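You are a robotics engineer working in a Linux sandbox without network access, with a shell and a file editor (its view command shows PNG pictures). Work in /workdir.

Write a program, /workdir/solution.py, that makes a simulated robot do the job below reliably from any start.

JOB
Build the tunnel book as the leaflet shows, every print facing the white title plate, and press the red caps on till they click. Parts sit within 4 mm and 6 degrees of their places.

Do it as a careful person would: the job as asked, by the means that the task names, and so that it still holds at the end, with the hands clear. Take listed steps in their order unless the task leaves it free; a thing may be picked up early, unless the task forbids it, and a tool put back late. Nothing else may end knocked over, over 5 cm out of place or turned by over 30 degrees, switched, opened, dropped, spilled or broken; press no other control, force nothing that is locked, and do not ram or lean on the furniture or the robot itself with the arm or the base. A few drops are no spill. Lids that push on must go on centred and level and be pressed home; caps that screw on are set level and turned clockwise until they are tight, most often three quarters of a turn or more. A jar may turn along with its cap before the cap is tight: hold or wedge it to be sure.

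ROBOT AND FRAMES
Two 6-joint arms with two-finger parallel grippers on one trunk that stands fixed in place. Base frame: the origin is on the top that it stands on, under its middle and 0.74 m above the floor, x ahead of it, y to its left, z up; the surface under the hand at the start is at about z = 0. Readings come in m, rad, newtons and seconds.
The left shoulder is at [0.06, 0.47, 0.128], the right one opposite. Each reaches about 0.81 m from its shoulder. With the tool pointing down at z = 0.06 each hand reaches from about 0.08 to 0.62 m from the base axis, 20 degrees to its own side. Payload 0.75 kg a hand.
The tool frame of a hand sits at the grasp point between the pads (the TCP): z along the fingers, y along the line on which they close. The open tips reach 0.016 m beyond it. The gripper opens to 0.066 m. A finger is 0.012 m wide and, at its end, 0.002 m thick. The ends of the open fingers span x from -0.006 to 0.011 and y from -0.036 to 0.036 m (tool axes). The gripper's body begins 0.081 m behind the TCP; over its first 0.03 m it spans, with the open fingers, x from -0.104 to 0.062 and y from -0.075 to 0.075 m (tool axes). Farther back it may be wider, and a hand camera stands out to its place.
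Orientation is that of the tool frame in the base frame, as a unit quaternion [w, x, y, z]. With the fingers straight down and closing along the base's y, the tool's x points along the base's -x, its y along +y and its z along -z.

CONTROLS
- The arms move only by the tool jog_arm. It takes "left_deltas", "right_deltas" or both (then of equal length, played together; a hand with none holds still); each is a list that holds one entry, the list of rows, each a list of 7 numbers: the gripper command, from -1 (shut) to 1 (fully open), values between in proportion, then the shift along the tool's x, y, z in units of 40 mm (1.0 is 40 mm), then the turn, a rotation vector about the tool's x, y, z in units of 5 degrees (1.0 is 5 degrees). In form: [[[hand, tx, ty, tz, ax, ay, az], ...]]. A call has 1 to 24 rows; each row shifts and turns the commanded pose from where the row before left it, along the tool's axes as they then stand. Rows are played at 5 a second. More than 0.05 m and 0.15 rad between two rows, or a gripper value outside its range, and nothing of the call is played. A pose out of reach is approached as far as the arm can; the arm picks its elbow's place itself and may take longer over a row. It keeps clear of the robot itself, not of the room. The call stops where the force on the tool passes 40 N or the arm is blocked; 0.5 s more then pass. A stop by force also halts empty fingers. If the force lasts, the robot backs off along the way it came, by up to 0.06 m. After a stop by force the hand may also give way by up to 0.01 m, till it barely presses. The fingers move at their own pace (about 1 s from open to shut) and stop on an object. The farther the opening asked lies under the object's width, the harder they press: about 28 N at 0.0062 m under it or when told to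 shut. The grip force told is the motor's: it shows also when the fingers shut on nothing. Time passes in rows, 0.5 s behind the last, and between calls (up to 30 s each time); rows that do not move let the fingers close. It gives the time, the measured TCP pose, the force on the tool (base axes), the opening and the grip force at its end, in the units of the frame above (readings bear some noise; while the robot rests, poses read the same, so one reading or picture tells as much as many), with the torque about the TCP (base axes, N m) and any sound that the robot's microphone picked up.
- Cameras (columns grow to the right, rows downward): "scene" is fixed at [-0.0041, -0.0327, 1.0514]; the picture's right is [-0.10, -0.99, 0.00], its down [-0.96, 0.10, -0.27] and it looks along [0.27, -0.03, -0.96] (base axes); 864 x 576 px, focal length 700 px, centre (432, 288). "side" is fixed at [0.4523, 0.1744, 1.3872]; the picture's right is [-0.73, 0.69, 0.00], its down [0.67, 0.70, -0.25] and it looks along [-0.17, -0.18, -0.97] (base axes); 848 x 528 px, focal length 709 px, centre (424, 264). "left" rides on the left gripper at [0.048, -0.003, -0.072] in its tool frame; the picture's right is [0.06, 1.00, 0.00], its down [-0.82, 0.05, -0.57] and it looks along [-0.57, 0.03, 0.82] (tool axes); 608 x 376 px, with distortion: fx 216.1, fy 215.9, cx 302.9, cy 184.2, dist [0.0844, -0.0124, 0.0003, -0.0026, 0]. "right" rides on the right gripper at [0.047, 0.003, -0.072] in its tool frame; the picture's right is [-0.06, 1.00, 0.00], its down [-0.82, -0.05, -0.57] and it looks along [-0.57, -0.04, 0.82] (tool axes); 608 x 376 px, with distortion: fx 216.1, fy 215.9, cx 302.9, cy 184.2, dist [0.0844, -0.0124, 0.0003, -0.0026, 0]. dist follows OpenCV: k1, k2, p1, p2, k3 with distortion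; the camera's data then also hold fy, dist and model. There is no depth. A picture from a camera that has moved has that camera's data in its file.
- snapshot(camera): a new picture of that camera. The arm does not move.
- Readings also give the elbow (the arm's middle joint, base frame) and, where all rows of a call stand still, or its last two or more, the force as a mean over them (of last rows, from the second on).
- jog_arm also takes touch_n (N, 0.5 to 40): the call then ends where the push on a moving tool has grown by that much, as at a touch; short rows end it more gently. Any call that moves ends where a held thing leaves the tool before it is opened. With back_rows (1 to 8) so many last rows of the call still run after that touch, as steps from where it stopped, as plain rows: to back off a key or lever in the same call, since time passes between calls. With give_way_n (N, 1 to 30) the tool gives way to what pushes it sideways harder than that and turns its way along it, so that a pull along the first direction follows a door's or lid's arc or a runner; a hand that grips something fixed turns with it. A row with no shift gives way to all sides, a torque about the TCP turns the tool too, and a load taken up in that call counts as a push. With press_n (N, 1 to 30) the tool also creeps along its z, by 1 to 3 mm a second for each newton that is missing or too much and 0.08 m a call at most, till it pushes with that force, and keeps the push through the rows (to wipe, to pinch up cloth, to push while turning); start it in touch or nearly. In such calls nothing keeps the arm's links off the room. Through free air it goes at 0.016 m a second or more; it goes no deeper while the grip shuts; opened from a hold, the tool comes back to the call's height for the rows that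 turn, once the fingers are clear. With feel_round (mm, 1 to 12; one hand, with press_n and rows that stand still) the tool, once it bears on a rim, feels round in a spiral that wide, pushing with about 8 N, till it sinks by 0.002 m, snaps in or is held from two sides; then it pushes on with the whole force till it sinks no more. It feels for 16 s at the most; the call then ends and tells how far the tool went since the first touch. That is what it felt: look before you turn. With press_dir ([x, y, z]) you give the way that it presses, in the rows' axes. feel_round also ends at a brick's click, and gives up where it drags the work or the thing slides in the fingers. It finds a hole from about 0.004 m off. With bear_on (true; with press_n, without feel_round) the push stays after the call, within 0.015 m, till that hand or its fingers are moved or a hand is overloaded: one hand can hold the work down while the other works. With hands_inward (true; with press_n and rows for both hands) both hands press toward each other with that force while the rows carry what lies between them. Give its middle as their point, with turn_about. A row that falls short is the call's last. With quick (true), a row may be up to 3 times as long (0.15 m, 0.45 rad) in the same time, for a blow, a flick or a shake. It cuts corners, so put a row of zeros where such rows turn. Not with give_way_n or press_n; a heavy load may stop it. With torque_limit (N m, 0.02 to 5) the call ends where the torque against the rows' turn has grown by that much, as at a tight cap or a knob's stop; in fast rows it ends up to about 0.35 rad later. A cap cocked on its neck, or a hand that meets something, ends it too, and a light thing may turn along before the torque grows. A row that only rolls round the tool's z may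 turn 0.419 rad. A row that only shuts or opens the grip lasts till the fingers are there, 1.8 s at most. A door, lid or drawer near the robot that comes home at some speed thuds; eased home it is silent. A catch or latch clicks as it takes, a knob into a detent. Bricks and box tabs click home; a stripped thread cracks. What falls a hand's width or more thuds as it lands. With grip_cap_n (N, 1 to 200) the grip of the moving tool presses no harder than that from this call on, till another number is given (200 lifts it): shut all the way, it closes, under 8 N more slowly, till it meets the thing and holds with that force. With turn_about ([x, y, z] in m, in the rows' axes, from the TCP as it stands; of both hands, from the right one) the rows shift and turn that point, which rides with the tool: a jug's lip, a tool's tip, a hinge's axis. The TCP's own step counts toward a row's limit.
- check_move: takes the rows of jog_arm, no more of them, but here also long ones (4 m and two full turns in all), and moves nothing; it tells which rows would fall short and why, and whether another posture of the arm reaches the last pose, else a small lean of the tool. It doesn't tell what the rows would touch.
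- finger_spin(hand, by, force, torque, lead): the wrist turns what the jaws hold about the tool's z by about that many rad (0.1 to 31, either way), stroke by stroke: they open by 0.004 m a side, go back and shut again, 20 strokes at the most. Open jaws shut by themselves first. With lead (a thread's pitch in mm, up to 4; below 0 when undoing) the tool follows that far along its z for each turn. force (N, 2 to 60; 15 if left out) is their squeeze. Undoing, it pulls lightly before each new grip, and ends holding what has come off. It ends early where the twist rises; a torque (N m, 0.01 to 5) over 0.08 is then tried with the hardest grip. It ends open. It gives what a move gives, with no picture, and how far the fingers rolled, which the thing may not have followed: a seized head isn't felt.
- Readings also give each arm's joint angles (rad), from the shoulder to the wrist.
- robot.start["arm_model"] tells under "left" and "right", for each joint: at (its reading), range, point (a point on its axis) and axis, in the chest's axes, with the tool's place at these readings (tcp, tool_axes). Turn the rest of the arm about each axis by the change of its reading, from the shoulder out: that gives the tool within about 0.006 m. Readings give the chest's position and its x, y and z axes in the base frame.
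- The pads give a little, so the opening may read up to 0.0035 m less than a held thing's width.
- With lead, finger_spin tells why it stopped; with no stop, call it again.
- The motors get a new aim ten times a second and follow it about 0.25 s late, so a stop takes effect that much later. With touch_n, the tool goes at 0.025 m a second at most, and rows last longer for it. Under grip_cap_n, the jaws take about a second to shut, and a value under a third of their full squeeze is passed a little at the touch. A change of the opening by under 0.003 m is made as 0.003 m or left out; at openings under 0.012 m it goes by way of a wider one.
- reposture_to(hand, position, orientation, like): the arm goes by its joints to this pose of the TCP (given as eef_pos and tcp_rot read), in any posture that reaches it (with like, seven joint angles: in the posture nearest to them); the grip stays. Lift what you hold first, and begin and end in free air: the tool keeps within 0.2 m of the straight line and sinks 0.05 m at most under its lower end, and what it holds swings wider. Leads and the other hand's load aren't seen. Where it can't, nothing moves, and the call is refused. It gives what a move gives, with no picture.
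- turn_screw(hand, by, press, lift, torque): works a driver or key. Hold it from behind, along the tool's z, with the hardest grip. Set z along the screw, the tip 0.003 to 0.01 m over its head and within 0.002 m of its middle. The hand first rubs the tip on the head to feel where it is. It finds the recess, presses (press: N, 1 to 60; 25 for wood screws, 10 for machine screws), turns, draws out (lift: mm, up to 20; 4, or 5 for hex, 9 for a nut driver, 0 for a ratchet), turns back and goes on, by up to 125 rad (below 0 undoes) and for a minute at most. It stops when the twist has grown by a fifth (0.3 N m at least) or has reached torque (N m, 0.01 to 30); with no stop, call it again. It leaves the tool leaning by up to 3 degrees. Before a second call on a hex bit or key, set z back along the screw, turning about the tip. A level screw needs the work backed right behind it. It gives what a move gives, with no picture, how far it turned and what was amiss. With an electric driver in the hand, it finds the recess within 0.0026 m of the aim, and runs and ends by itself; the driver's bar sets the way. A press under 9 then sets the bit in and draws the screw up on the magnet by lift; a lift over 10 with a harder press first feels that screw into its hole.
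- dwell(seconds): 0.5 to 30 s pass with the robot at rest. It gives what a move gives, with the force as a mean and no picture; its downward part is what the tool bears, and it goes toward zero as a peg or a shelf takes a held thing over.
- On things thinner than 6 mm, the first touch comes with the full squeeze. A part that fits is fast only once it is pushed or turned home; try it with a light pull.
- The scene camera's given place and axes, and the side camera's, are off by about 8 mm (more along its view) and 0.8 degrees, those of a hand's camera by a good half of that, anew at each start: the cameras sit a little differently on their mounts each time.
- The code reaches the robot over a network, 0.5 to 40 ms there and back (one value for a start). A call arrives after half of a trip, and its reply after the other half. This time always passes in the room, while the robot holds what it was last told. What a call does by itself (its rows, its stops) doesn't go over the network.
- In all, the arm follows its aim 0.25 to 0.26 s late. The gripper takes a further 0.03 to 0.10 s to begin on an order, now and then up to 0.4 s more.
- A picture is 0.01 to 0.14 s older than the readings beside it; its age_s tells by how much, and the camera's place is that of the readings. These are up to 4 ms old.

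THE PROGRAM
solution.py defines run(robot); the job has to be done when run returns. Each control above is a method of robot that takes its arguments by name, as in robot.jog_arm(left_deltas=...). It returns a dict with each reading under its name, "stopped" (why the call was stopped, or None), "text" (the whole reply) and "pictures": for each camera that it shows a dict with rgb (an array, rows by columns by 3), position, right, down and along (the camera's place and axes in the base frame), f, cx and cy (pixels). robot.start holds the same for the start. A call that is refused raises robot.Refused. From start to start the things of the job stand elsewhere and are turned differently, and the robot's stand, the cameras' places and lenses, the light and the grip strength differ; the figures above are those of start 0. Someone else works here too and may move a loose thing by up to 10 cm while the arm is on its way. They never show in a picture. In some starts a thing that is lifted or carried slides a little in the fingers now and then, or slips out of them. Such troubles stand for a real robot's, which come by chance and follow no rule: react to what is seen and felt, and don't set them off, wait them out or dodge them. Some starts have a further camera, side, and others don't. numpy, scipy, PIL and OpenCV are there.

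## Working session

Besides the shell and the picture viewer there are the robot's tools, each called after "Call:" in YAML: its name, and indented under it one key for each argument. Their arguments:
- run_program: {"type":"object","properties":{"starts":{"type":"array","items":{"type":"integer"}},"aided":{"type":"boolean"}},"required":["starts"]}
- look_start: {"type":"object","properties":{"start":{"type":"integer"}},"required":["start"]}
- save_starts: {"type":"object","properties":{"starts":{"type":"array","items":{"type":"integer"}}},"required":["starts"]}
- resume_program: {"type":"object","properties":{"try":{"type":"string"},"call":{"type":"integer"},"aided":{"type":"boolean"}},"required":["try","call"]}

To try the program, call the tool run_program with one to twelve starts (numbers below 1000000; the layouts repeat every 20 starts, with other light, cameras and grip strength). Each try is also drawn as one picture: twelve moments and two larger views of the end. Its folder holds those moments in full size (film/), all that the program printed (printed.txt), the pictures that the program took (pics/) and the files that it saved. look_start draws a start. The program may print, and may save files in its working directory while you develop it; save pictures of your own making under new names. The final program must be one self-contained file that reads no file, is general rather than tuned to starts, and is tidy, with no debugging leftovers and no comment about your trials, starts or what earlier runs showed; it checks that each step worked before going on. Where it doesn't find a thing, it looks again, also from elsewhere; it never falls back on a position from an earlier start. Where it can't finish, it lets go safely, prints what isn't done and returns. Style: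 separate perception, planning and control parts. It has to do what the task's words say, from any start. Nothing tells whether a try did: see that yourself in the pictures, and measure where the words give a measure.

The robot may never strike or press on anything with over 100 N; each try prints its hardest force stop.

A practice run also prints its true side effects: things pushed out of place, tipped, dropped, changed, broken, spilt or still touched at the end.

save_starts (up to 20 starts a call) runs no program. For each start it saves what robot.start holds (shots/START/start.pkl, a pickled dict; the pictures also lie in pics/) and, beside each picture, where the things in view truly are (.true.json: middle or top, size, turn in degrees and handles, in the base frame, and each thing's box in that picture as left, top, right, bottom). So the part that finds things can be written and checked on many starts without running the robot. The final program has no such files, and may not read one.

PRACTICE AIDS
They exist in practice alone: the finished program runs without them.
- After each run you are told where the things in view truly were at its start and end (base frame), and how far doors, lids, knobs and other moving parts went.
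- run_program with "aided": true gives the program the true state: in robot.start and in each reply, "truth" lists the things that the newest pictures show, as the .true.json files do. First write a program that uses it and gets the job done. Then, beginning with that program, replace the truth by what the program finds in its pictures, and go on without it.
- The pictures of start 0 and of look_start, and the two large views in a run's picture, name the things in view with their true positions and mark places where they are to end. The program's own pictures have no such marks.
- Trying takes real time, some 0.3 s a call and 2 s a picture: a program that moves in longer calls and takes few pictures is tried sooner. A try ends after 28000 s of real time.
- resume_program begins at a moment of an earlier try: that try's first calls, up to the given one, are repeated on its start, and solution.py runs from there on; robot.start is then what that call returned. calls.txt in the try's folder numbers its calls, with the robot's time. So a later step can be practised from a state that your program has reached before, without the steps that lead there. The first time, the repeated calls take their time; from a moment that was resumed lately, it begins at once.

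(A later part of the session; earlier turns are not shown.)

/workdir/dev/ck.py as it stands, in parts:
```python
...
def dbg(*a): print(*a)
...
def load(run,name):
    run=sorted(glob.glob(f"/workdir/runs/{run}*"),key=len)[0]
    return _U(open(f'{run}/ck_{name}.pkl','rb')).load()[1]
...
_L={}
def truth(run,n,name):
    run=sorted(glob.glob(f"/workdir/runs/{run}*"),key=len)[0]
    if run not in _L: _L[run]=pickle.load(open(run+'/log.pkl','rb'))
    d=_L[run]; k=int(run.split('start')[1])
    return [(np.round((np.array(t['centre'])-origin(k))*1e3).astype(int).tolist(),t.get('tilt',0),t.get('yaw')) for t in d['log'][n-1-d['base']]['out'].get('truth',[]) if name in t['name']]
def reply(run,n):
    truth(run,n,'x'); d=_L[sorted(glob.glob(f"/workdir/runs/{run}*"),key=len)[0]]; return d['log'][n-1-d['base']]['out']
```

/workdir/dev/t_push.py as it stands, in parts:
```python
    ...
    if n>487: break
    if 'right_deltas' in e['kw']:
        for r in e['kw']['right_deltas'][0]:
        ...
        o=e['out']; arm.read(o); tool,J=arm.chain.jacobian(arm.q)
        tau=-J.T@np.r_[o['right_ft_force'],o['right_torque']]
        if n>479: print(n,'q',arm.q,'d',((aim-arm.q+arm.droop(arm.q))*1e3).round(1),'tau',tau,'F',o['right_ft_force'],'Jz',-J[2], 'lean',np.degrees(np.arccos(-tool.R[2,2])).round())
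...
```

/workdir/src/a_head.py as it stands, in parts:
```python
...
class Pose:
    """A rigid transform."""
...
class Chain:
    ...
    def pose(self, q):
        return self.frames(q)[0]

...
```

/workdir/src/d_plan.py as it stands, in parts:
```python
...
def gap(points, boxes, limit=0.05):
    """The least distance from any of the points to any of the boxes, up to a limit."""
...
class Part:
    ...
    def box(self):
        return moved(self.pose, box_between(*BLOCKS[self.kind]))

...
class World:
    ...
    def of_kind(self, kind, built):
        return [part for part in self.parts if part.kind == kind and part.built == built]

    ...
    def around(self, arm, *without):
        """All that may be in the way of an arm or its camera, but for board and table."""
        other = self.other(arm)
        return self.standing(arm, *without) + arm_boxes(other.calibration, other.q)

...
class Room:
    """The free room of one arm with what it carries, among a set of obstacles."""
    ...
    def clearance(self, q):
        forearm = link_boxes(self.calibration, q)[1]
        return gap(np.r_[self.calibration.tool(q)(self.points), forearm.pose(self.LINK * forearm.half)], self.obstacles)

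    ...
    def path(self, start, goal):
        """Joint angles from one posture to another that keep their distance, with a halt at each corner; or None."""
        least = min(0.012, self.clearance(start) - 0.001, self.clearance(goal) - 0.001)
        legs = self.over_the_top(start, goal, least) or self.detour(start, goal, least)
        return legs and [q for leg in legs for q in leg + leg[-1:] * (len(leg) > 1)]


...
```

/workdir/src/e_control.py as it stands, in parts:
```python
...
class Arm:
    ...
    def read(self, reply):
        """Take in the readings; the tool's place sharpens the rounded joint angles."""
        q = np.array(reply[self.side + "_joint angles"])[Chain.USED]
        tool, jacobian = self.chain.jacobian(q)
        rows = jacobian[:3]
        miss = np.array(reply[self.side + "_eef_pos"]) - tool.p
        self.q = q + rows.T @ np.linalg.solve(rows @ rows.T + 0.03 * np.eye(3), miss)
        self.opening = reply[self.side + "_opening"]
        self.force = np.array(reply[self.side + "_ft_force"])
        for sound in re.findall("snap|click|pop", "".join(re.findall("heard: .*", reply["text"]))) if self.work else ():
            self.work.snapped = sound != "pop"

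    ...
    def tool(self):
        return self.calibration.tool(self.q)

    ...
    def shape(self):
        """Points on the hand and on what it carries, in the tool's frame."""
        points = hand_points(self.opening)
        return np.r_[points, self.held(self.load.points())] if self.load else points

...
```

```bash
cd /workdir && cat > dev/t_x.py <<'E'
exec(open('/workdir/dev/ck.py').read())
for k in (1,6,4,12,2):
    run=f'038_start{k}'; truth(run,1,'x'); d=_L[f'/workdir/runs/{run}']
    L=open(f'/workdir/runs/{run}/dbg.txt').read().split('\n')
    prev=0
    for n in range(1,len(d['log'])+1):
        if 'out' not in d['log'][n-1] or not d['log'][n-1]['out'].get('pictures'): continue
        t=truth(run,n,'pillar'); c=sum(x[1]>60 for x in t)
        if c>prev: print(k,n,t); prev=c
E
python3 dev/t_x.py; grep -n -E "STEP|shift|TROUBLE|inspect" runs/038_start6/dbg.txt | sed -n '/pillar 1/,$p' | cut -c1-150 | head -40
```

```text
1 311 [([-80, -150, 80], 0, 90.0), ([-257, -203, 7], 90, 101.0), ([40, -150, 80], 0, 90.0), ([100, -150, 80], 0, 90.0)]
6 286 [([-80, -150, 80], 0, 90.0), ([-259, -302, 7], 90, -142.0), ([40, -150, 80], 0, 90.0), ([100, -150, 80], 0, 90.0)]
6 324 [([-80, -150, 80], 0, 90.0), ([-259, -302, 7], 90, -142.0), ([-177, -236, 7], 90, 48.0), ([100, -150, 80], 0, 90.0)]
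4 332 [([-80, -150, 80], 0, 90.0), ([-190, -272, 7], 90, -157.0), ([40, -150, 80], 0, 90.0), ([100, -150, 80], 0, 90.0)]
4 537 [([-80, -150, 80], 0, 90.0), ([-191, -272, 7], 90, -157.0), ([-160, -261, 17], 80, 46.0), ([100, -150, 80], 0, 90.0)]
12 316 [([-80, -150, 80], 0, 90.0), ([-245, -369, 7], 90, 57.0), ([40, -150, 80], 0, 90.0), ([100, -150, 80], 0, 90.0)]
12 352 [([-80, -150, 80], 0, 90.0), ([-246, -370, 7], 90, 57.0), ([-235, -359, 7], 90, 57.0), ([100, -150, 80], 0, 90.0)]
12 383 [([-80, -150, 80], 0, 90.0), ([-246, -371, 7], 90, 58.0), ([-236, -361, 7], 90, 57.0), ([-231, -347, 7], 90, -123.0)]
227:[264 383s] STEP 13 pillar 1 0
229:[264 383s] shift right pillar [ -20. -150.   18.] [-225.  -189.5    0.5] [0. 0. 1.] 0.93
240:[286 426s] inspect pillar [-225.  -189.5    0.5] -> [-285.2 -194.7    7.5] [ 1.  0. -0.] 64 140
241:[286 426s] inspect pillar [-214.8 -159.9    5.2] -> [-237.1 -141.1    0. ] [0. 0. 1.] 24 60
243:[288 432s] inspect pillar [-303.8 -206.7   57.1] -> [-207.9 -246.5    7.4] [-1.  0. -0.] 49 116
249:[296 454s] inspect pillar [ 199.1 -163.5    6. ] -> [201.4 -27.3  12.4] [ 0. -1. -0.] 66 140
251:[299 465s] inspect pillar [ 199.1 -163.5    6. ] -> [201.2 -54.7  11.7] [ 0.  -1.  -0.1] 70 118
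253:[301 470s] inspect pillar [200.9  82.5   3.5] -> [201.2 -54.9   7.1] [-0.  1. -0.] 93 140
255:[303 475s] inspect pillar [201.2  83.4   2.9] -> [195.4  61.   24.3] [ 0. -1.  0.] 92 140
257:[303 475s] shift right pillar [  40. -150.   18.] [-225.  -189.5    0.5] [0. 0. 1.] 1.00
268:[324 513s] inspect pillar [-225.  -189.5    0.5] -> [-210.1 -204.3    0.1] [-0.  0.  1.] 47 140
269:[324 513s] inspect pillar [-227.1 -189.9   -3.3] -> [-220.4 -194.5    7. ] [ 0.7 -0.7 -0. ] 108 140
271:[324 513s] shift right pillar [ 100. -150.   18.] [-185.   130.5    0.5] [0. 0. 1.] 1.00
282:[346 553s] inspect pillar [-185.   130.5    0.5] -> [-185.1  128.9    0.3] [-0. -0.  1.] 127 132
305:[379 599s] STEP 14 pillar 2 0
311:[389 623s] inspect pillar [177.2  50.5  24.3] -> [183.6 -57.8   7. ] [ 0.  1. -0.] 39 131
312:[389 623s] inspect pillar [199.4  68.7   6.5] -> [198.4 -50.5  19.6] [ 0.   1.  -0.1] 65 98
314:[391 628s] inspect pillar [197.2  71.    6.3] -> [197.9  60.   24.8] [ 0. -1.  0.] 89 135
316:[391 628s] shift right pillar [-220.4 -194.5    7. ] [-225.  -251.     7.5] [0. 1. 0.] 1.00
327:[410 660s] inspect pillar [-225.  -251.     7.5] -> [-225.4 -247.7    2.7] [0.  1.  0.1] 67 106
328:[410 660s] inspect pillar [-224.2 -249.5    5.9] -> [-225.7 -245.7    7.6] [0. 1. 0.] 47 87
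330:[412 666s] inspect pillar [-225.2 -261.8   -0.8] -> [-223.8 -145.2   24.5] [-0.  -1.  -0.2] 113 140
354:[446 713s] STEP 15 pillar 3 0
360:[456 737s] inspect pillar [179.8  49.5  24.8] -> [183.5  57.4  25.1] [ 0. -1.  0.] 47 125
361:[456 737s] inspect pillar [201.5  64.2   6.1] -> [197.7  57.3  23.8] [ 0. -1. -0.] 91 124
363:[456 737s] shift right pillar [-223.8 -145.2   24.5] [-225.  -251.     7.5] [0. 1. 0.] 0.81
374:[476 774s] inspect pillar [-225.  -251.     7.5] -> [-226.5 -140.4    9.3] [-0. -1. -0.] 50 79
375:[476 774s] inspect pillar [-222.5 -278.9    6. ] -> [-226.8 -140.9   10.8] [ 0.  -1.  -0.1] 53 79
377:[478 780s] inspect pillar [-224.3 -262.     0.3] -> [-225.1 -145.2   24.5] [-0.  -1.  -0.2] 123 140
383:[487 801s] inspect pillar [179.5  46.8  23.8] -> [184.   53.2  22.1] [ 0. -1.  0.] 48 124
384:[487 801s] inspect pillar [199.1  60.7   6. ] -> [197.9 -49.7  23.3] [-0.  1.  0.] 87 140
386:[489 804s] inspect pillar [196.7  70.3   6.1] -> [198.3  64.9  25.4] [ 0. -1. -0.] 88 140
388:[489 804s] shift right pillar [-225.1 -145.2   24.5] [-225.  -251.     7.5] [0. 1. 0.] 0.81
399:[510 839s] inspect pillar [-225.  -251.     7.5] -> [-225.8 -244.4    0.6] [-0.   1.   0.2] 90 109
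405:[521 859s] inspect pillar [177.3  64.9  25.4] -> [183.5 -45.6   7. ] [-0.  1. -0.] 40 126
406:[521 859s] inspect pillar [198.6  74.5   5.2] -> [198.2 -33.3  20.1] [ 0.   1.  -0.1] 68 93
407:[521 859s] TROUBLE no pillar can be brought to its seat
409:[521 859s] STEP 15 pillar 3 1
411:[521 859s] shift right pillar [-225.8 -244.4    0.6] [-225.  -189.5    0.5] [0. 0. 1.] 1.00
422:[541 896s] inspect pillar [-225.  -189.5    0.5] -> [-224.1 -187.8    0.4] [ 0. -0.  1.] 125 127
```

```bash
cd /workdir && sed -n 229,242p runs/038_start6/dbg.txt | cut -c1-150; cat > dev/t_x.py <<'E'
exec(open('/workdir/dev/ck.py').read())
run='038_start6'; b=load(run,'13'); a=b.right
for n in range(274,287):
    r=reply(run,n); a.work=None; a.read(r); print(n,r['time'],a.tool.p*1e3,a.tool.R[:,2],r['right_opening'],r['right_ft_force'],re.findall("heard: .*",r['text']),truth(run,n,'pillar')[1:2], list(r['pictures']))
E
python3 dev/t_x.py
```

```text
[264 383s] shift right pillar [ -20. -150.   18.] [-225.  -189.5    0.5] [0. 0. 1.] 0.93
[266 388s]   go right [ -20.  -153.4  160.9] 25
[269 394s]   before pillar 103 103 [ 0.6  0.9  0.4  0.4 -2.5  0.1]
[270 395s]     settled 0 [-0.6 -0.6 -1. ]
[271 397s]     settled 0 [-0.4  0.8  0.4]
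[272 398s]   gripped 12.60
[275 400s]   in hand 66 88 [-0.3  3.1 -1.2 32.   1.1  0.5] at [ -19.5 -145.4   57.3]
[275 400s]   go right [-227.4 -194.1   84.4] 48
[279 412s]   in hand 71 85 [ -0.5  -0.7   0.6 -15.4  10.8   1.3] at [-225.6 -190.8   40.1]
[280 414s]     settled 0 [-0.7 -0.3  0.9]
[284 420s]   go right [-173.4 -220.7   97.5] 23
[286 426s] inspect pillar [-225.  -189.5    0.5] -> [-285.2 -194.7    7.5] [ 1.  0. -0.] 64 140
[286 426s] inspect pillar [-214.8 -159.9    5.2] -> [-237.1 -141.1    0. ] [0. 0. 1.] 24 60
[286 426s]   go right [-193.8 -137.9   97.5] 18
274 400.1 [ -19.08 -151.63  101.03] [-0.    0.57 -0.82] 0.0126 [0.2, 1.1, -9.2] [] [([-20, -149, 120], 0, 89.0)] []Traceback (most recent call last):
  File "/workdir/dev/t_x.py", line 4, in <module>
    r=reply(run,n); a.work=None; a.read(r); print(n,r['time'],a.tool.p*1e3,a.tool.R[:,2],r['right_opening'],r['right_ft_force'],re.findall("heard: .*",r['text']),truth(run,n,'pillar')[1:2], list(r['pictures']))
                                 ~~~~~~^^^
  File "e_control", line 33, in read
KeyError: 'right_joint angles'
```

```bash
cd /workdir && cat >> dev/ck.py <<'E'
def trace(run,ck,side,lo,hi,name,sel=slice(None)):
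    a=getattr(load(run,ck),side); a.work=None
    for n in range(lo,hi+1):
        r=reply(run,n)
        if side+'_joint angles' in r:
            a.read(r); print(n,r['time'],np.round(a.tool.p*1e3,1),a.tool.R[:,2],r[side+'_opening'],r[side+'_ft_force'],*re.findall("heard: .*",r['text']),truth(run,n,name)[sel])
E
cat > dev/t_x.py <<'E'
exec(open('/workdir/dev/ck.py').read())
trace('038_start6','13','right',278,285,'pillar',slice(1,2))
trace('038_start12','13','right',308,316,'pillar',slice(1,2))
trace('038_start1','13','right',303,311,'pillar',slice(1,2))
trace('038_start4','13','right',324,332,'pillar',slice(1,2))
E
python3 dev/t_x.py
```

```text
278 412.2 [-227.2 -194.5   83.4] [ 0.27  0.47 -0.84] 0.0126 [0.8, 11.0, -1.0] [([-225, -192, 103], 2, 60.0)]
280 413.8 [-228.1 -194.3   52.6] [ 0.28  0.48 -0.83] 0.0126 [0.5, 0.4, 5.5] [([-227, -192, 72], 1, 59.0)]
281 414.9 [-227.2 -194.6   42.9] [ 0.28  0.48 -0.83] 0.0126 [-1.8, 0.8, 4.9] [([-226, -193, 62], 1, 60.0)]
282 416.2 [-227.2 -194.6   42.7] [ 0.28  0.48 -0.83] 0.0315 [-0.7, -0.3, 2.9] [([-227, -193, 62], 0, 59.0)]
283 418.8 [-228.  -193.9  143.8] [ 0.28  0.49 -0.83] 0.0315 [-1.2, 1.2, -8.1] [([-227, -193, 62], 0, 59.0)]
284 420.0 [-227.3 -194.1  144.2] [ 0.28  0.49 -0.83] 0.0655 [-2.3, 5.7, -2.7] [([-227, -193, 62], 0, 59.0)]
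285 425.5 [-172.7 -221.2   96.8] [-0.55  0.32 -0.77] 0.0655 [-8.2, -6.1, -0.5] [([-259, -302, 7], 90, -142.0)]
308 489.1 [-186.7 -194.5   81.8] [ 0.27  0.5  -0.82] 0.0125 [1.5, 12.5, -2.7] [([-185, -192, 101], 1, 60.0)]
310 490.8 [-186.4 -194.3   50.9] [ 0.28  0.5  -0.82] 0.0125 [-1.4, -0.7, 4.2] [([-185, -193, 70], 0, 60.0)]
311 491.9 [-186.3 -193.5   42.9] [ 0.28  0.5  -0.82] 0.0125 [-3.2, 0.5, 5.2] [([-185, -192, 62], 0, 59.0)]
312 492.8 [-185.9 -194.2   42.2] [ 0.28  0.5  -0.82] 0.0326 [-3.5, 2.0, 3.1] [([-185, -192, 62], 0, 59.0)]
313 495.4 [-187.7 -194.1  142.9] [ 0.28  0.5  -0.82] 0.0326 [2.9, 1.8, -8.3] [([-185, -192, 62], 0, 59.0)]
314 496.6 [-188.3 -194.2  142.7] [ 0.27  0.5  -0.82] 0.0656 [-0.1, 4.3, -6.2] [([-185, -192, 62], 0, 59.0)]
315 501.5 [-132.3 -219.3   99.6] [-0.56  0.32 -0.77] 0.0656 [-9.1, -5.0, -0.7] [([-245, -369, 7], 90, 57.0)]
303 435.3 [-185.8 -194.6   82.6] [-0.01  0.58 -0.82] 0.0126 [5.0, 10.8, -5.6] [([-187, -190, 103], 1, 90.0)]
305 436.7 [-185.2 -193.4   49.5] [-0.    0.58 -0.81] 0.0126 [2.0, 0.1, 4.8] [([-186, -189, 70], 1, 90.0)]
306 437.8 [-183.8 -193.2   41.6] [ 0.    0.57 -0.82] 0.0126 [1.9, 0.3, 3.6] [([-185, -189, 62], 0, 90.0)]
307 438.8 [-183.4 -192.7   41.6] [ 0.    0.58 -0.82] 0.0326 [0.3, 0.3, 2.5] [([-185, -189, 62], 0, 90.0)]
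308 441.3 [-184.1 -192.5  141.7] [-0.    0.57 -0.82] 0.0326 [0.6, 3.2, -8.7] [([-185, -189, 62], 0, 90.0)]
309 442.5 [-183.5 -193.5  142. ] [ 0.    0.57 -0.82] 0.0655 [2.4, 1.8, -6.7] [([-185, -189, 62], 0, 90.0)]
310 447.4 [-247.7 -186.4   98.3] [ 0.63  0.   -0.77] 0.0655 [4.5, -9.4, -0.7] [([-257, -203, 7], 90, 101.0)]
325 485.1 [-185.1 -194.2   48.4] [ 0.3   0.51 -0.81] 0.0126 [-0.5, 1.7, 5.4] [([-184, -194, 67], 1, 60.0)]
326 486.2 [-186.  -193.    43.2] [ 0.3   0.53 -0.8 ] 0.0126 [-0.5, -0.6, 9.0] [([-185, -193, 62], 2, 60.0)]
327 488.0 [-185.8 -192.4   43.6] [ 0.3   0.53 -0.79] 0.0325 [-0.4, -2.2, 2.0] [([-183, -189, 62], 2, 60.0)]
328 490.5 [-186.1 -196.1  142.5] [ 0.3   0.53 -0.79] 0.0325 [-0.3, 0.8, -8.1] [([-184, -190, 62], 1, 60.0)]
329 492.2 [-186.1 -196.3  142.5] [ 0.3   0.53 -0.79] 0.0655 [-0.1, 1.8, -1.1] [([-184, -192, 62], 1, 60.0)]
330 497.7 [-132.6 -225.1   96.9] [-0.56  0.31 -0.77] 0.0655 [-8.1, -6.0, -0.3] [([-190, -272, 7], 90, -157.0)]
331 498.5 [-132.6 -225.1   97. ] [-0.56  0.31 -0.77] 0.0655 [-7.4, -5.6, -1.2] [([-190, -272, 7], 90, -157.0)]
```

```bash
cd /workdir && cat > dev/t_x.py <<'E'
exec(open('/workdir/dev/ck.py').read())
run='038_start6'; b=load(run,'13'); a=b.right; a.work=None; w=b.world
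a.read(reply(run,285)); q1=a.q; a.read(reply(run,284)); q0=a.q
p=w.of_kind('pillar',False)[0]; p.pose=Pose((-.225,-.1895,0))
room=Room(a.calibration,a.shape(),w.around(a))
print(q0,q1)
for q in room.path(q0,q1): print(q,a.calibration.tool(q).p*1e3,round(room.clearance(q)*1e3,1),round(gap(a.calibration.tool(q)(a.shape()),[p.box()])*1e3,1))
print(len(_L['/workdir/runs/'+run]['log'][284]['kw']['right_deltas'][0]))
E
python3 dev/t_x.py
```

```text
[ 1.62 -0.46  2.42 -0.47  0.71  0.8 ] [ 0.77 -0.02  2.24  0.7   1.23  0.92]
[ 1.58 -0.44  2.41 -0.41  0.73  0.81] [-220.85 -198.78  136.98] -9.5 14.8
[ 1.54 -0.42  2.4  -0.36  0.76  0.82] [-215.25 -203.62  130.1 ] -4.4 6.9
[ 1.5  -0.4   2.4  -0.31  0.78  0.82] [-210.46 -208.49  123.59] 0.1 0.2
[ 1.46 -0.38  2.39 -0.25  0.8   0.83] [-206.43 -213.27  117.47] -4.5 -4.5
[ 1.42 -0.36  2.38 -0.2   0.83  0.83] [-203.11 -217.88  111.78] -5.9 -5.9
[ 1.39 -0.34  2.37 -0.15  0.85  0.84] [-200.46 -222.22  106.56] -4.8 -4.8
[ 1.35 -0.32  2.36 -0.1   0.88  0.84] [-198.41 -226.21  101.82] -2.7 -2.7
[ 1.31 -0.3   2.35 -0.04  0.9   0.85] [-196.87 -229.78   97.6 ] -0.9 -0.9
[ 1.27 -0.28  2.34  0.01  0.92  0.85] [-195.76 -232.86   93.9 ] 0.0 0.0
[ 1.23 -0.26  2.34  0.06  0.95  0.86] [-194.99 -235.4    90.76] 2.2 2.2
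[ 1.19 -0.24  2.33  0.12  0.97  0.86] [-194.45 -237.35   88.18] 2.8 2.8
[ 1.16 -0.22  2.32  0.17  0.99  0.87] [-194.04 -238.68   86.16] 2.7 2.7
[ 1.12 -0.2   2.31  0.22  1.02  0.87] [-193.64 -239.38   84.72] 4.7 4.7
[ 1.08 -0.18  2.3   0.28  1.04  0.88] [-193.15 -239.45   83.86] 10.1 10.1
[ 1.04 -0.16  2.29  0.33  1.07  0.88] [-192.44 -238.88   83.58] 16.1 16.1
[ 1.   -0.14  2.29  0.38  1.09  0.89] [-191.41 -237.72   83.86] 21.0 21.0
[ 0.96 -0.12  2.28  0.44  1.11  0.89] [-189.94 -235.99   84.71] 23.7 23.7
[ 0.92 -0.1   2.27  0.49  1.14  0.9 ] [-187.94 -233.76   86.1 ] 27.0 27.0
[ 0.89 -0.08  2.26  0.54  1.16  0.9 ] [-185.3  -231.08   88.03] 30.2 31.3
[ 0.85 -0.06  2.25  0.6   1.18  0.91] [-181.93 -228.04   90.46] 29.6 36.3
[ 0.81 -0.04  2.24  0.65  1.21  0.91] [-177.75 -224.72   93.39] 28.2 42.2
[ 0.77 -0.02  2.24  0.7   1.23  0.92] [-172.7  -221.22   96.78] 27.3 48.4
[ 0.77 -0.02  2.24  0.7   1.23  0.92] [-172.7  -221.22   96.78] 27.3 48.4
24
```

```bash
cd /workdir && cat >> dev/t_x.py <<'E'
for box in room.obstacles:
    c=Room(a.calibration,a.shape(),[box]).clearance(q0)
    if c<0.02: print(box.pose.p*1e3,box.half*1e3,c, gap(a.tool(a.shape()),[box]))
print(b.left.tool.p)
E
python3 dev/t_x.py | tail -5; grep -E "go (left|right)" runs/038_start6/dbg.txt | awk -F'[][ ]+' '$2>240 && $2<290'
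```

```text
[ 0.77 -0.02  2.24  0.7   1.23  0.92] [-172.7  -221.22   96.78] 27.3 48.4
[ 0.77 -0.02  2.24  0.7   1.23  0.92] [-172.7  -221.22   96.78] 27.3 48.4
24
[   0. -650.  750.] [1000.   50.  750.] -0.016294333052585708 0.05
[-0.06  0.    0.16]
[242 356s]   go left [-10. 230. 159.] 11
[249 365s]   go left [-51.5  13.3 170. ] 21
[266 388s]   go right [ -20.  -153.4  160.9] 25
[275 400s]   go right [-227.4 -194.1   84.4] 48
[284 420s]   go right [-173.4 -220.7   97.5] 23
[286 426s]   go right [-193.8 -137.9   97.5] 18
[288 432s]   go right [ -30. -300.  250.] 18
```

View /workdir/runs/038_start7/film.png

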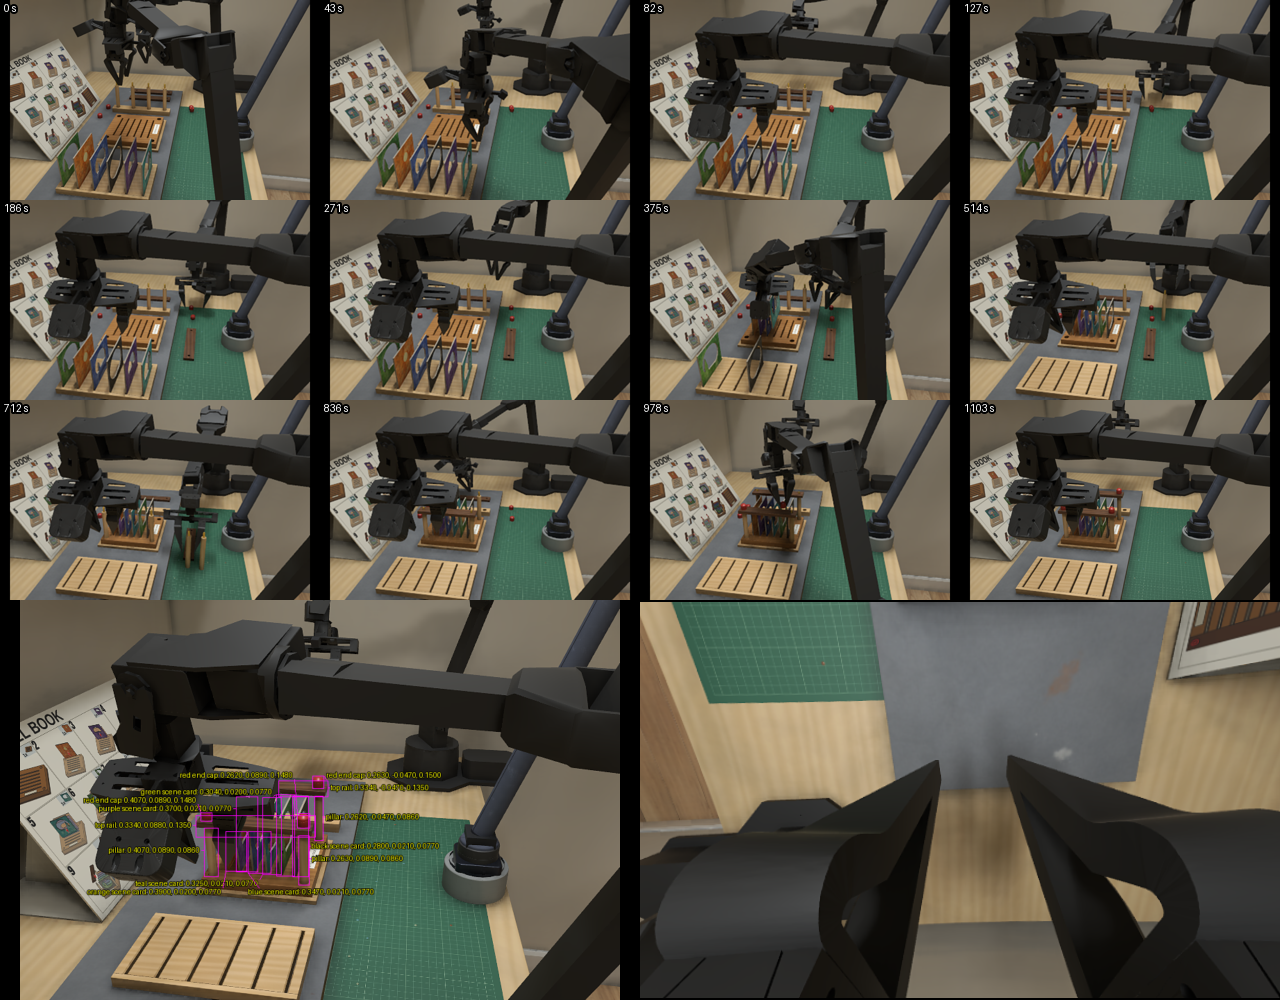

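```bash
cd /workdir && grep -E "STEP (19|2[0-3])|push|cap at|confirm cap|TROUBLE" runs/038_start7/dbg.txt | cut -c1-130; cat > dev/t_x.py <<'E'
exec(open('/workdir/dev/ck.py').read())
for k in (7,2,3,5,11):
    run=f'038_start{k}'; truth(run,1,'x'); d=_L[f'/workdir/runs/{run}']
    print(k,[(n+1,h[7:60]) for n,e in enumerate(d['log']) if 'out' in e for h in re.findall("heard: .*",e['out']['text'])])
E
python3 dev/t_x.py
```

```text
[238 390s] TROUBLE a card didn't enter its slot
[559 856s] STEP 19 cap 1 0
[598 927s]   cap at [-0.  -0.4  2.2] False
[601 929s]   confirm cap 48 48 [ 0.9  0.3  1.6 -0.   0.4 -0.1] False
[607 938s]   push 2.50 [ 0.3  0.3 -1. ] [ 13.1 -12.9  19. ] False
[608 938s]   push 5.00 [-0.8  0.7 -1.8] [-7.3  8.3  8.4] True
[612 942s]   confirm cap 42 48 [-0.1 -0.1  0.3 -2.3  0.9  0.9] True
[612 942s] STEP 20 cap 2 0
[640 984s]   cap at [ 0.3 -0.2  1.3] False
[643 987s]   confirm cap 48 48 [-0.2  0.3  2.5  5.8  3.8  0.1] False
[648 994s]   push 2.50 [ 0.3  0.1 -0.2] [-1.3  3.7  6.2] False
[649 995s]   push 5.00 [ 0.3  0.1 -0.3] [ 1.5 -2.9 14.4] False
[650 996s]   push 7.50 [ 0.2  0.4 -1.3] [ 1.   0.2 16.5] True
[654 1000s]   confirm cap 48 48 [-0.   0.3 -0.9 -3.6 -3.1 -0.5] True
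[654 1000s] STEP 21 cap 3 0
[684 1045s]   cap at [ 1.2 -0.1  2.1] False
[687 1047s]   confirm cap 48 48 [ 0.8  0.1  1.7 -2.8 -5.3 -0.3] False
[692 1054s]   push 2.50 [-0.2 -0.5 -2.1] [-1.7 -2.   8.7] False
[693 1055s]   push 5.00 [-1.4 -1.4 -2.4] [-12.5 -17.5   3.1] False
[694 1056s]   push 7.50 [-1.8 -0.1 -2.4] [-0.4  0.5 16.2] False
[695 1056s]   push 10.00 [-1.3  0.9 -2.8] [-11.8 -16.7   9.8] False
[696 1057s]   push 12.50 [-0.2  0.8 -3.7] [-2.5 -3.7 20.6] True
[700 1061s]   confirm cap 48 48 [ 0.2 -0.1  0.8 -0.3 -3.3  0.2] True
[700 1061s] STEP 22 cap 4 0
[727 1092s]   cap at [1.2 0.4 1.3] False
[730 1095s]   confirm cap 46 48 [ 1.   0.3  0.9 -4.2 -0.1 -0.3] True
[730 1095s] STEP 23 clearing the hands 0
7 [(608, 'snap'), (650, 'snap'), (696, 'snap'), (728, 'snap')]
2 [(613, 'snap'), (653, 'snap'), (693, 'snap'), (736, 'snap')]
3 [(623, 'snap'), (662, 'snap'), (707, 'snap'), (751, 'snap')]
5 [(629, 'snap'), (684, 'snap'), (731, 'snap'), (773, 'snap')]
11 [(620, 'snap'), (662, 'snap'), (750, 'snap'), (787, 'snap')]
```

```bash
cd /workdir && cat > dev/t_x.py <<'E'
exec(open('/workdir/dev/ck.py').read())
trace('038_start7','22','right',725,732,'cap',slice(2,3))
trace('038_start7','21','right',684,700,'cap',slice(3,4))
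print(reply('038_start7',728)['text'][:1500])
E
python3 dev/t_x.py; for k in 2 3 5 11; do grep -E "push|cap at|confirm cap|TROUBLE a cap" runs/038_start$k/dbg.txt | cut -c1-90 | awk '{printf "%s\n",$0}' ; done | sed 's/ \+/ /g' | grep -v "push" | head -60
```

```text
725 1090.1 [-74.1 -67.9 172.2] [-0. -0. -1.] 0.0165 [0.8, 2.0, 6.1] [([-74, -68, 161], 0, -12.0)]
726 1090.8 [-73.4 -67.3 169.8] [-0. -0. -1.] 0.0165 [-4.1, -8.0, -0.3] [([-74, -67, 159], 0, -12.0)]
727 1092.5 [-72.  -67.  160.1] [ 0.01 -0.   -1.  ] 0.0165 [-1.6, -2.8, 3.3] [([-72, -67, 149], 0, -12.0)]
728 1093.5 [-72.4 -68.2 157.4] [-0.   -0.01 -1.  ] 0.0297 [-7.0, -12.0, -3.0] heard: snap [([-72, -67, 150], 0, -12.0)]
729 1095.0 [-71.1 -66.4 199.6] [ 0.01 -0.   -1.  ] 0.0297 [1.4, 1.7, -5.8] [([-72, -67, 150], 0, -12.0)]
731 1100.5 [ -16.9 -277.9  240.8] [-0.04  0.25 -0.97] 0.0297 [11.4, 6.4, 7.1] [([-72, -67, 150], 0, -12.0)]
732 1103.0 [ -31.6 -328.8  238.6] [ 0.01  0.34 -0.94] 0.0297 [10.6, 4.5, 6.3] [([-72, -67, 150], 0, -12.0)]
684 1044.7 [ 71.  -66.7 159.4] [ 0.15 -0.04 -0.99] 0.0165 [18.8, 23.5, 7.0] [([73, -68, 150], 2, -164.0)]
685 1045.6 [ 70.6 -66.5 159.3] [ 0.15 -0.04 -0.99] 0.0297 [9.9, 11.3, 0.5] [([72, -67, 150], 0, -164.0)]
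686 1047.2 [ 70.9 -66.5 198.4] [ 0.15 -0.04 -0.99] 0.0297 [-18.7, -22.2, -11.5] [([72, -67, 150], 0, -164.0)]
688 1048.9 [ 73.4 -67.  198. ] [ 0.24 -0.09 -0.97] 0.0297 [17.2, 25.2, 8.7] [([72, -67, 150], 0, -164.0)]
689 1050.0 [ 73.  -67.5 198.4] [ 0.24 -0.09 -0.97] 0.0031 [4.6, 4.8, -3.7] [([72, -67, 150], 0, -164.0)]
690 1051.4 [ 72.3 -67.8 178.7] [ 0.24 -0.09 -0.97] 0.0031 [18.1, 24.2, 7.5] [([72, -67, 150], 0, -164.0)]
691 1052.7 [ 72.5 -68.1 174.5] [ 0.25 -0.09 -0.97] 0.0031 [17.5, 23.4, 7.2] [([72, -67, 150], 0, -164.0)]
692 1053.6 [ 72.3 -68.6 172.4] [ 0.25 -0.09 -0.97] 0.0031 [-1.7, -2.0, 8.7] [([72, -67, 149], 5, -164.0)]
693 1054.6 [ 71.1 -69.5 172.1] [ 0.24 -0.1  -0.97] 0.0031 [-12.5, -17.5, 3.1] [([70, -68, 149], 6, -164.0)]
694 1055.5 [ 70.8 -68.2 172. ] [ 0.24 -0.09 -0.97] 0.0031 [-0.4, 0.5, 16.2] [([70, -67, 148], 5, -164.0)]
695 1056.4 [ 71.2 -67.2 171.7] [ 0.23 -0.09 -0.97] 0.0031 [-11.8, -16.7, 9.8] [([70, -66, 148], 5, -164.0)]
696 1057.4 [ 72.3 -67.3 170.7] [ 0.24 -0.09 -0.97] 0.0031 [-2.5, -3.7, 20.6] heard: snap [([72, -67, 148], 1, -164.0)]
697 1058.5 [ 72.6 -67.7 172.2] [ 0.24 -0.09 -0.97] 0.0031 [-7.3, -10.1, -5.4] [([73, -67, 148], 1, -164.0)]
698 1060.0 [ 72.6 -67.8 199.5] [ 0.24 -0.09 -0.97] 0.0031 [-15.9, -21.9, -10.6] [([72, -67, 148], 1, -164.0)]
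699 1061.2 [ 72.7 -67.9 199.6] [ 0.24 -0.09 -0.97] 0.0302 [-3.5, -6.7, -1.7] [([72, -67, 148], 1, -164.0)]
time: 1093.5
left_eef_pos: [0.305, 0.348, 0.2447]
left_tcp_rot: [-0.135, -0.69, 0.698, -0.134]
left_ft_force: [10.0, -1.4, 5.5]
left_mean force: [9.78, -2.48, 4.99]
left_torque: [0.11, 0.32, -0.15]
left_opening: 0.03
left_grip_force: 0.0
left_joint angles: [0.19, -0.36, 0.0, 1.93, 0.379, 1.503, 1.737]
left_elbow: [0.0108, 0.479, 0.4299]
right_eef_pos: [0.2556, -0.0466, 0.1603]
right_tcp_rot: [-0.024, -0.482, 0.875, 0.042]
right_ft_force: [-7.0, -12.0, -3.0]
right_mean force: [-5.79, -10.53, -2.59]
right_torque: [0.31, -0.19, -0.05]
right_opening: 0.0297
right_grip_force: 0.0
right_joint angles: [1.096, 0.379, 0.0, 1.279, 0.098, 1.48, 0.08]
right_elbow: [0.136, -0.322, 0.3851]
right joints allow a turn about the tool's z of: [2.967, -3.142]
chest position: [-0.0001, -0.0002, 0.1282]
chest axes: [[1.0, 0.0, 0.0], [0.0, 1.0, 0.0], [0.0, 0.0, 1.0]]
heard: snap
[602 881s] cap at [-0.4 0. 2.8] False
[605 883s] confirm cap 48 48 [ 0.2 0.7 0.5 0.1 0. -0.7] False
[617 904s] confirm cap 43 48 [ 0.1 -0.7 0. 4.4 1. 0. ] True
[640 938s] cap at [-0. 0.2 2.6] False
[643 941s] confirm cap 48 48 [ 0.8 0.4 0.2 0.3 -0.5 0.8] False
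[657 956s] confirm cap 47 48 [-1.5 -0.4 1.5 -2.1 1.6 -0.2] True
[684 994s] cap at [-0. 0. 2.4] False
[687 997s] confirm cap 47 48 [ 0. -0.4 2.1 -4.1 3.6 -0.3] False
[697 1008s] confirm cap 45 48 [-0.4 -0.1 0.4 -0.6 -0.6 -0.8] True
[725 1043s] cap at [-0.6 0.2 2. ] False
[728 1046s] confirm cap 42 48 [-0.3 0.1 1.3 -5.6 -0. -0.8] False
[740 1059s] confirm cap 47 48 [ 0.3 -0.3 0.2 -0.8 0.6 -1.3] True
[573 821s] cap at [ 0.5 -0. 7.1] False
[574 822s] TROUBLE a cap didn't go over its pin
[613 873s] cap at [-0.4 -0.6 3.5] False
[616 875s] confirm cap 48 48 [-0.2 0.6 0.8 -0.2 0.4 -0.6] False
[627 888s] confirm cap 45 48 [ 0.4 -0.6 0.3 -2.4 1.1 0.5] True
[652 923s] cap at [ 0.9 -1.2 2.7] False
[655 925s] confirm cap 46 48 [ 0.4 -0.5 1.9 4.2 3.7 -0.2] False
[666 938s] confirm cap 48 48 [-1. -0. -0.8 -3. -1. 0.5] True
[698 983s] cap at [-1.1 -0.2 2.1] False
[701 986s] confirm cap 48 48 [-0.6 -0. 1.7 -2.2 -4.2 -0.1] False
[711 997s] confirm cap 48 48 [ 0.2 0.1 0.8 -0.5 -2.9 -0.1] True
[738 1031s] cap at [0.6 0.4 2.6] False
[741 1033s] confirm cap 45 48 [ 0.8 0.2 1.1 -3.7 0.8 -0.2] False
[755 1048s] confirm cap 47 48 [-0.6 0. -0.1 0.1 -0.3 0.2] True
[614 916s] cap at [1.3 1.8 1.2] False
[617 919s] confirm cap 48 48 [ 0.1 0. 0.6 1.4 0.5 -0.8] False
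[633 935s] confirm cap 47 48 [-0.3 -0.5 0.6 3. 1.5 -0.2] True
[673 983s] cap at [-0.8 -1.8 1.8] False
[676 985s] confirm cap 39 48 [-0.5 -0.6 1.3 3.6 3.8 -0.9] False
[688 999s] confirm cap 48 48 [-0.2 0.1 -0.5 -1.3 -1.2 0.6] True
[721 1042s] cap at [-1.2 0.4 3.4] False
[724 1044s] confirm cap 48 48 [ 0.1 -0.7 -0.1 -2.8 -1.2 -0. ] False
[735 1057s] confirm cap 48 48 [-0.1 0.3 -0.7 -4.2 -2.2 0. ] True
[760 1089s] cap at [0.4 0.4 3.2] False
[763 1092s] confirm cap 48 48 [ 0.4 0.2 2.1 -5. 3.3 -0.2] False
[777 1107s] confirm cap 44 48 [-0.6 -0.3 -0.7 1.3 -1.8 0.8] True
[609 917s] cap at [ 0.7 -0.4 3.8] False
[612 920s] confirm cap 45 48 [ 0.1 0.2 2.3 6.5 -3.8 -0. ] False
[624 933s] confirm cap 46 48 [ 0.3 0.2 0.2 -0.6 1.1 -0. ] True
[652 967s] cap at [-0.2 0.1 1.8] False
[655 970s] confirm cap 48 48 [-0.1 -0.9 0.8 1. -0.9 0.1] False
[666 983s] confirm cap 47 48 [ 0.4 -0.1 0.9 1.9 -0.2 -0.3] True
[740 1086s] cap at [ 0.3 -0.6 1.9] False
[743 1088s] confirm cap 48 48 [ 0.3 -0.4 0.7 -0.1 0.1 -0.1] False
[754 1101s] confirm cap 48 48 [-0.2 -0.2 -1.2 -5.4 -1.3 -0.1] True
[776 1132s] cap at [-0. -0.8 1.5] False
[779 1134s] confirm cap 46 48 [ 0.1 -0.2 0.7 -4. 0.1 -0.1] False
[791 1147s] confirm cap 47 48 [-0.5 0.1 -0.1 -0.5 -0.8 -0.3] True
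```

```bash
cd /workdir && for k in 0 8 12 19; do grep -B7 -m1 "TROUBLE the left arm has no way" runs/038_start$k/dbg.txt | cut -c1-130; done; grep -B4 -m1 "TROUBLE the right arm has no way" runs/038_start6/dbg.txt | cut -c1-130; grep -B4 -m1 "TROUBLE the right arm stopped" runs/038_start{12,4}/dbg.txt -h| cut -c1-130; grep -B8 -A6 -m1 "TROUBLE no pillar" runs/038_start2/dbg.txt | cut -c1-130
```

```text
[320 488s]   go right [-223.   170.8   86.1] 26
[323 494s]   in hand 94 111 [-0.1  1.2 -0.7 31.4  1.8 -4.6] at [-227.   178.7   38.9]
[324 496s]     settled 0 [1.4 0.3 0.8]
[328 502s]   go right [-195.7  126.8   97.5] 31
[331 510s] inspect pillar [-225.   179.5    0.5] -> [-224.5  178.4    0.1] [ 0. -0.  1.] 119 127
[331 510s] allot pillar [56.4]
[333 517s]   go left [ -82.4 -147.6  160.9] None
[333 517s] TROUBLE the left arm has no way there
[308 474s]   go right [-185.9  123.3   82.8] 25
[311 481s]   in hand 59 60 [ 0.2  0.5 -0.5 13.1 -4.  -0.3] at [-184.5  127.7   40.9]
[312 482s]     settled 0 [-0.   0.5  0.2]
[316 488s]   go right [-186.4   67.    97.7] 30
[319 495s] inspect pillar [-185.   127.4    0.5] -> [-184.9  128.2    0.5] [ 0. -0.  1.] 98 98
[319 495s] allot pillar [55.8]
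[321 502s]   go left [  97.6 -147.6  160.9] None
[321 502s] TROUBLE the left arm has no way there
[381 650s]   go right [-133.6 -221.4   97.5] 21
[383 655s] inspect pillar [-185.  -190.2    0.5] -> [-170.9 -188.   122.8] [-0.  0. -1.] 40 133
[383 655s] inspect pillar [-275.6  -98.3    6.6] -> [-307.9 -228.     8.9] [0.4 0.9 0. ] 34 63
[383 655s]   go right [-183.7 -130.1   97.5] 22
[386 664s] inspect pillar [-307.4 -225.8   54. ] -> [-190.  -189.   102.3] [-0.9 -0.3 -0.4] 49 76
[386 664s] allot pillar [85.]
[389 675s]   go left [ -83.3 -149.1  160.9] None
[389 675s] TROUBLE the left arm has no way there
[372 532s]   go right [-222.7  170.1   86.4] 23
[375 540s]   in hand 97 119 [ 0.1  0.2 -0.1  5.4 -1.6 -2.1] at [-226.4  182.1   37. ]
[378 544s]     settled 2 [-0.2  0.4 -0.1]
[382 549s]   go right [-195.9  126.8   97.7] 31
[385 557s] inspect pillar [-225.   179.7    0.5] -> [-224.9  180.9    0.1] [ 0. -0.  1.] 109 112
[385 557s] allot pillar [56.2]
[387 564s]   go left [ -82.4 -147.6  160.9] None
[387 564s] TROUBLE the left arm has no way there
[550 915s] inspect pillar [198.2 -54.3  20.1] -> [200.6  68.2  26.2] [ 0. -1.  0.] 81 125
[550 915s] inspect pillar [201.4 -47.5   6.5] -> [200.6  66.   25.8] [ 0. -1. -0.] 81 119
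[550 915s] allot pillar [85.]
[552 922s]   go right [-225.7 -191.   143.3] None
[552 922s] TROUBLE the right arm has no way there
[327 532s] inspect pillar [-308.4 -266.5   96.5] -> [-276.1 -264.4  122.9] [ 0. -0. -1.] 90 140
[327 532s]   go right [-320.8 -254.9  190.4] 13
[329 538s] inspect pillar [-308.4 -266.5   96.5] -> [-275.6 -264.8  123. ] [ 0. -0. -1.] 72 140
[329 538s]   go right [-230.9 -493.8   66.8] 60
[333 554s] TROUBLE the right arm stopped: out of reach
--
[858 2040s]   locate right 76 106 [-1.5  0.5 -0.1 -1.9 -4.7 -1.4]
[858 2040s]   go right [ -30. -140.  250.] 10
[860 2043s]   locate right 148 177 [ 0.2 -0.2  0.  -0.1  0.9 -1. ]
[860 2043s]   go right [-158.1 -497.1   69. ] 44
[863 2053s] TROUBLE the right arm stopped: out of reach
[386 564s]   go right [-195.9  175.3   97.7] 24
[389 573s] inspect pillar [-225.   229.     0.5] -> [-223.1  227.8   -0.2] [ 0. -0.  1.] 90 102
[389 573s] allot pillar [85.]
[391 580s]   go left [-185.4  -89.9  143.1] 26
[394 591s]   before pillar 87 100 [ 0.7 -1.9  0.1  0.2 -3.8 -0.1]
[395 593s]     settled 0 [-1.2  0.8  0.4]
[399 596s]     settled 2 [-0.4  0.7 -0.6]
[400 598s]   gripped 12.60
[402 600s] TROUBLE no pillar can be brought to its seat
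[402 600s] CHECKPOINT t402 402
[402 600s] STEP 13 pillar 1 1
[402 600s]   go left [ 73.3  81.  107. ] 22
[404 605s]   in hand 49 57 [ 0.2  0.1  0.8  8.6 -2.1 -0. ] at [74.5 75.7 69.8]
[405 607s]     settled 0 [ 0.4 -0.   1. ]
[407 608s]     down [71.9 76.9 47.3]
```

```bash
cd /workdir && for k in 3 5 7 11; do grep -v -E "tap|settled|base|CHECK" runs/038_start$k/dbg.txt | grep -B7 "TROUBLE a card" | cut -c1-110 | sed 's/ \+/ /g'; done
```

```text
[196 286s] in hand 74 82 [-0.4 -0.1 1.3 -8.4 -1.2 1.8] at [-27.7 -3.9 72.6]
[201 293s] peck [-0.5 -5.1 -3. -1.2 -2.7 13.4]
[202 294s] deeper [-0.9 -9. -5.2 -1.5 -6.4 12.2]
[203 296s] dragged [-0.4 -1.3 -3.7 -0.7 1.4 14.2]
[204 298s] level [ 3.6 -2.3 -0.5 4.2 -1. 2. ]
[206 298s] in hand 85 92 [-5.1 1.2 -1. 18.1 48.9 -3.4] at [-33.7 -0.8 41.7]
[206 298s] seen [-1.3 -1.1 -0.5 -1. 0.1 -0. ]
[207 300s] TROUBLE a card didn't enter its slot
--
[210 302s] in hand 79 83 [ 5. 1.7 1.8 7. -47.4 10.9] at [-24.5 -0.7 72. ]
[213 306s] peck [ 0.3 -3.4 -4.9 -0. -1.1 10.4]
[214 307s] deeper [ -0.2 -2.5 -13.1 0.1 -0.3 1.2]
[215 309s] dragged [-1.1 1. -8.9 -1. 3.3 6.8]
[216 311s] level [ 2.7 0.7 -5.2 3.8 1.9 -3.9]
[218 311s] in hand 60 83 [ -4.1 -1.9 -0.1 -17.7 42.1 -1.9] at [-33.3 -0.7 37.3]
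[218 311s] seen [-1.3 -1.2 -6.3 -0.3 0. -3.1]
[219 314s] TROUBLE a card didn't enter its slot
[203 334s] in hand 73 80 [ -0.2 -0.7 1.3 -12.8 1.1 2.3] at [13. -2.3 71.4]
[210 344s] peck [ 2.9 -9.4 -3. 2.5 -7. 13.4]
[211 346s] deeper [ 4.1 -12.4 -4.5 4.4 -9.8 12.7]
[212 348s] dragged [ 2.2 -2.8 -4.1 1.4 -0.2 13.7]
[213 350s] level [ 7.9 -3.4 0.8 8.7 -2.2 3.9]
[215 350s] in hand 77 90 [-4.1 8.2 1.4 90.4 44. 1.9] at [15.4 5.3 45.7]
[215 350s] seen [3.7 4.7 7.1 4.6 6.1 0.3]
[216 352s] TROUBLE a card didn't enter its slot
[226 374s] in hand 79 87 [ -1.6 -0.6 1.2 -12.8 13.3 -1.1] at [-7.3 -5.9 73.6]
[232 383s] peck [ 0.1 -4.3 -2.7 -0.7 -1.8 13.9]
[233 384s] deeper [ 0.7 -7.8 -4.8 0.8 -5.1 13.2]
[234 386s] dragged [-0.3 -1.8 -3.4 -0.5 0.9 14.5]
[235 388s] level [ 4.4 -3.9 -0.3 5.7 -2.6 3. ]
[237 388s] in hand 83 98 [ 0.9 9.1 -2. 82.6 -6.5 -5.3] at [-4.9 6. 41.3]
[237 388s] seen [ 5.6 5.2 2.2 6.3 6.6 -3.5]
[238 390s] TROUBLE a card didn't enter its slot
[241 363s] in hand 85 93 [ -1. -1.3 1. -20.7 8. -3.7] at [-52.4 -4.9 72. ]
[247 372s] peck [-1.6 -4.2 -2.9 -1. -1.8 12.9]
[248 373s] deeper [-1.1 -7.6 -4.9 -1. -5.1 12. ]
[249 375s] dragged [-1.5 -1.5 -3.4 -1.3 1.2 14.4]
[250 377s] level [ 3.9 -3.2 -0.1 4.8 -1.9 2.7]
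[252 377s] in hand 86 104 [-1.1 5.5 0.8 63.7 11.8 0.4] at [-51.4 2.3 44.1]
[252 377s] seen [ 2.8 2.3 4.1 3.7 3.6 -0. ]
[253 379s] TROUBLE a card didn't enter its slot
```

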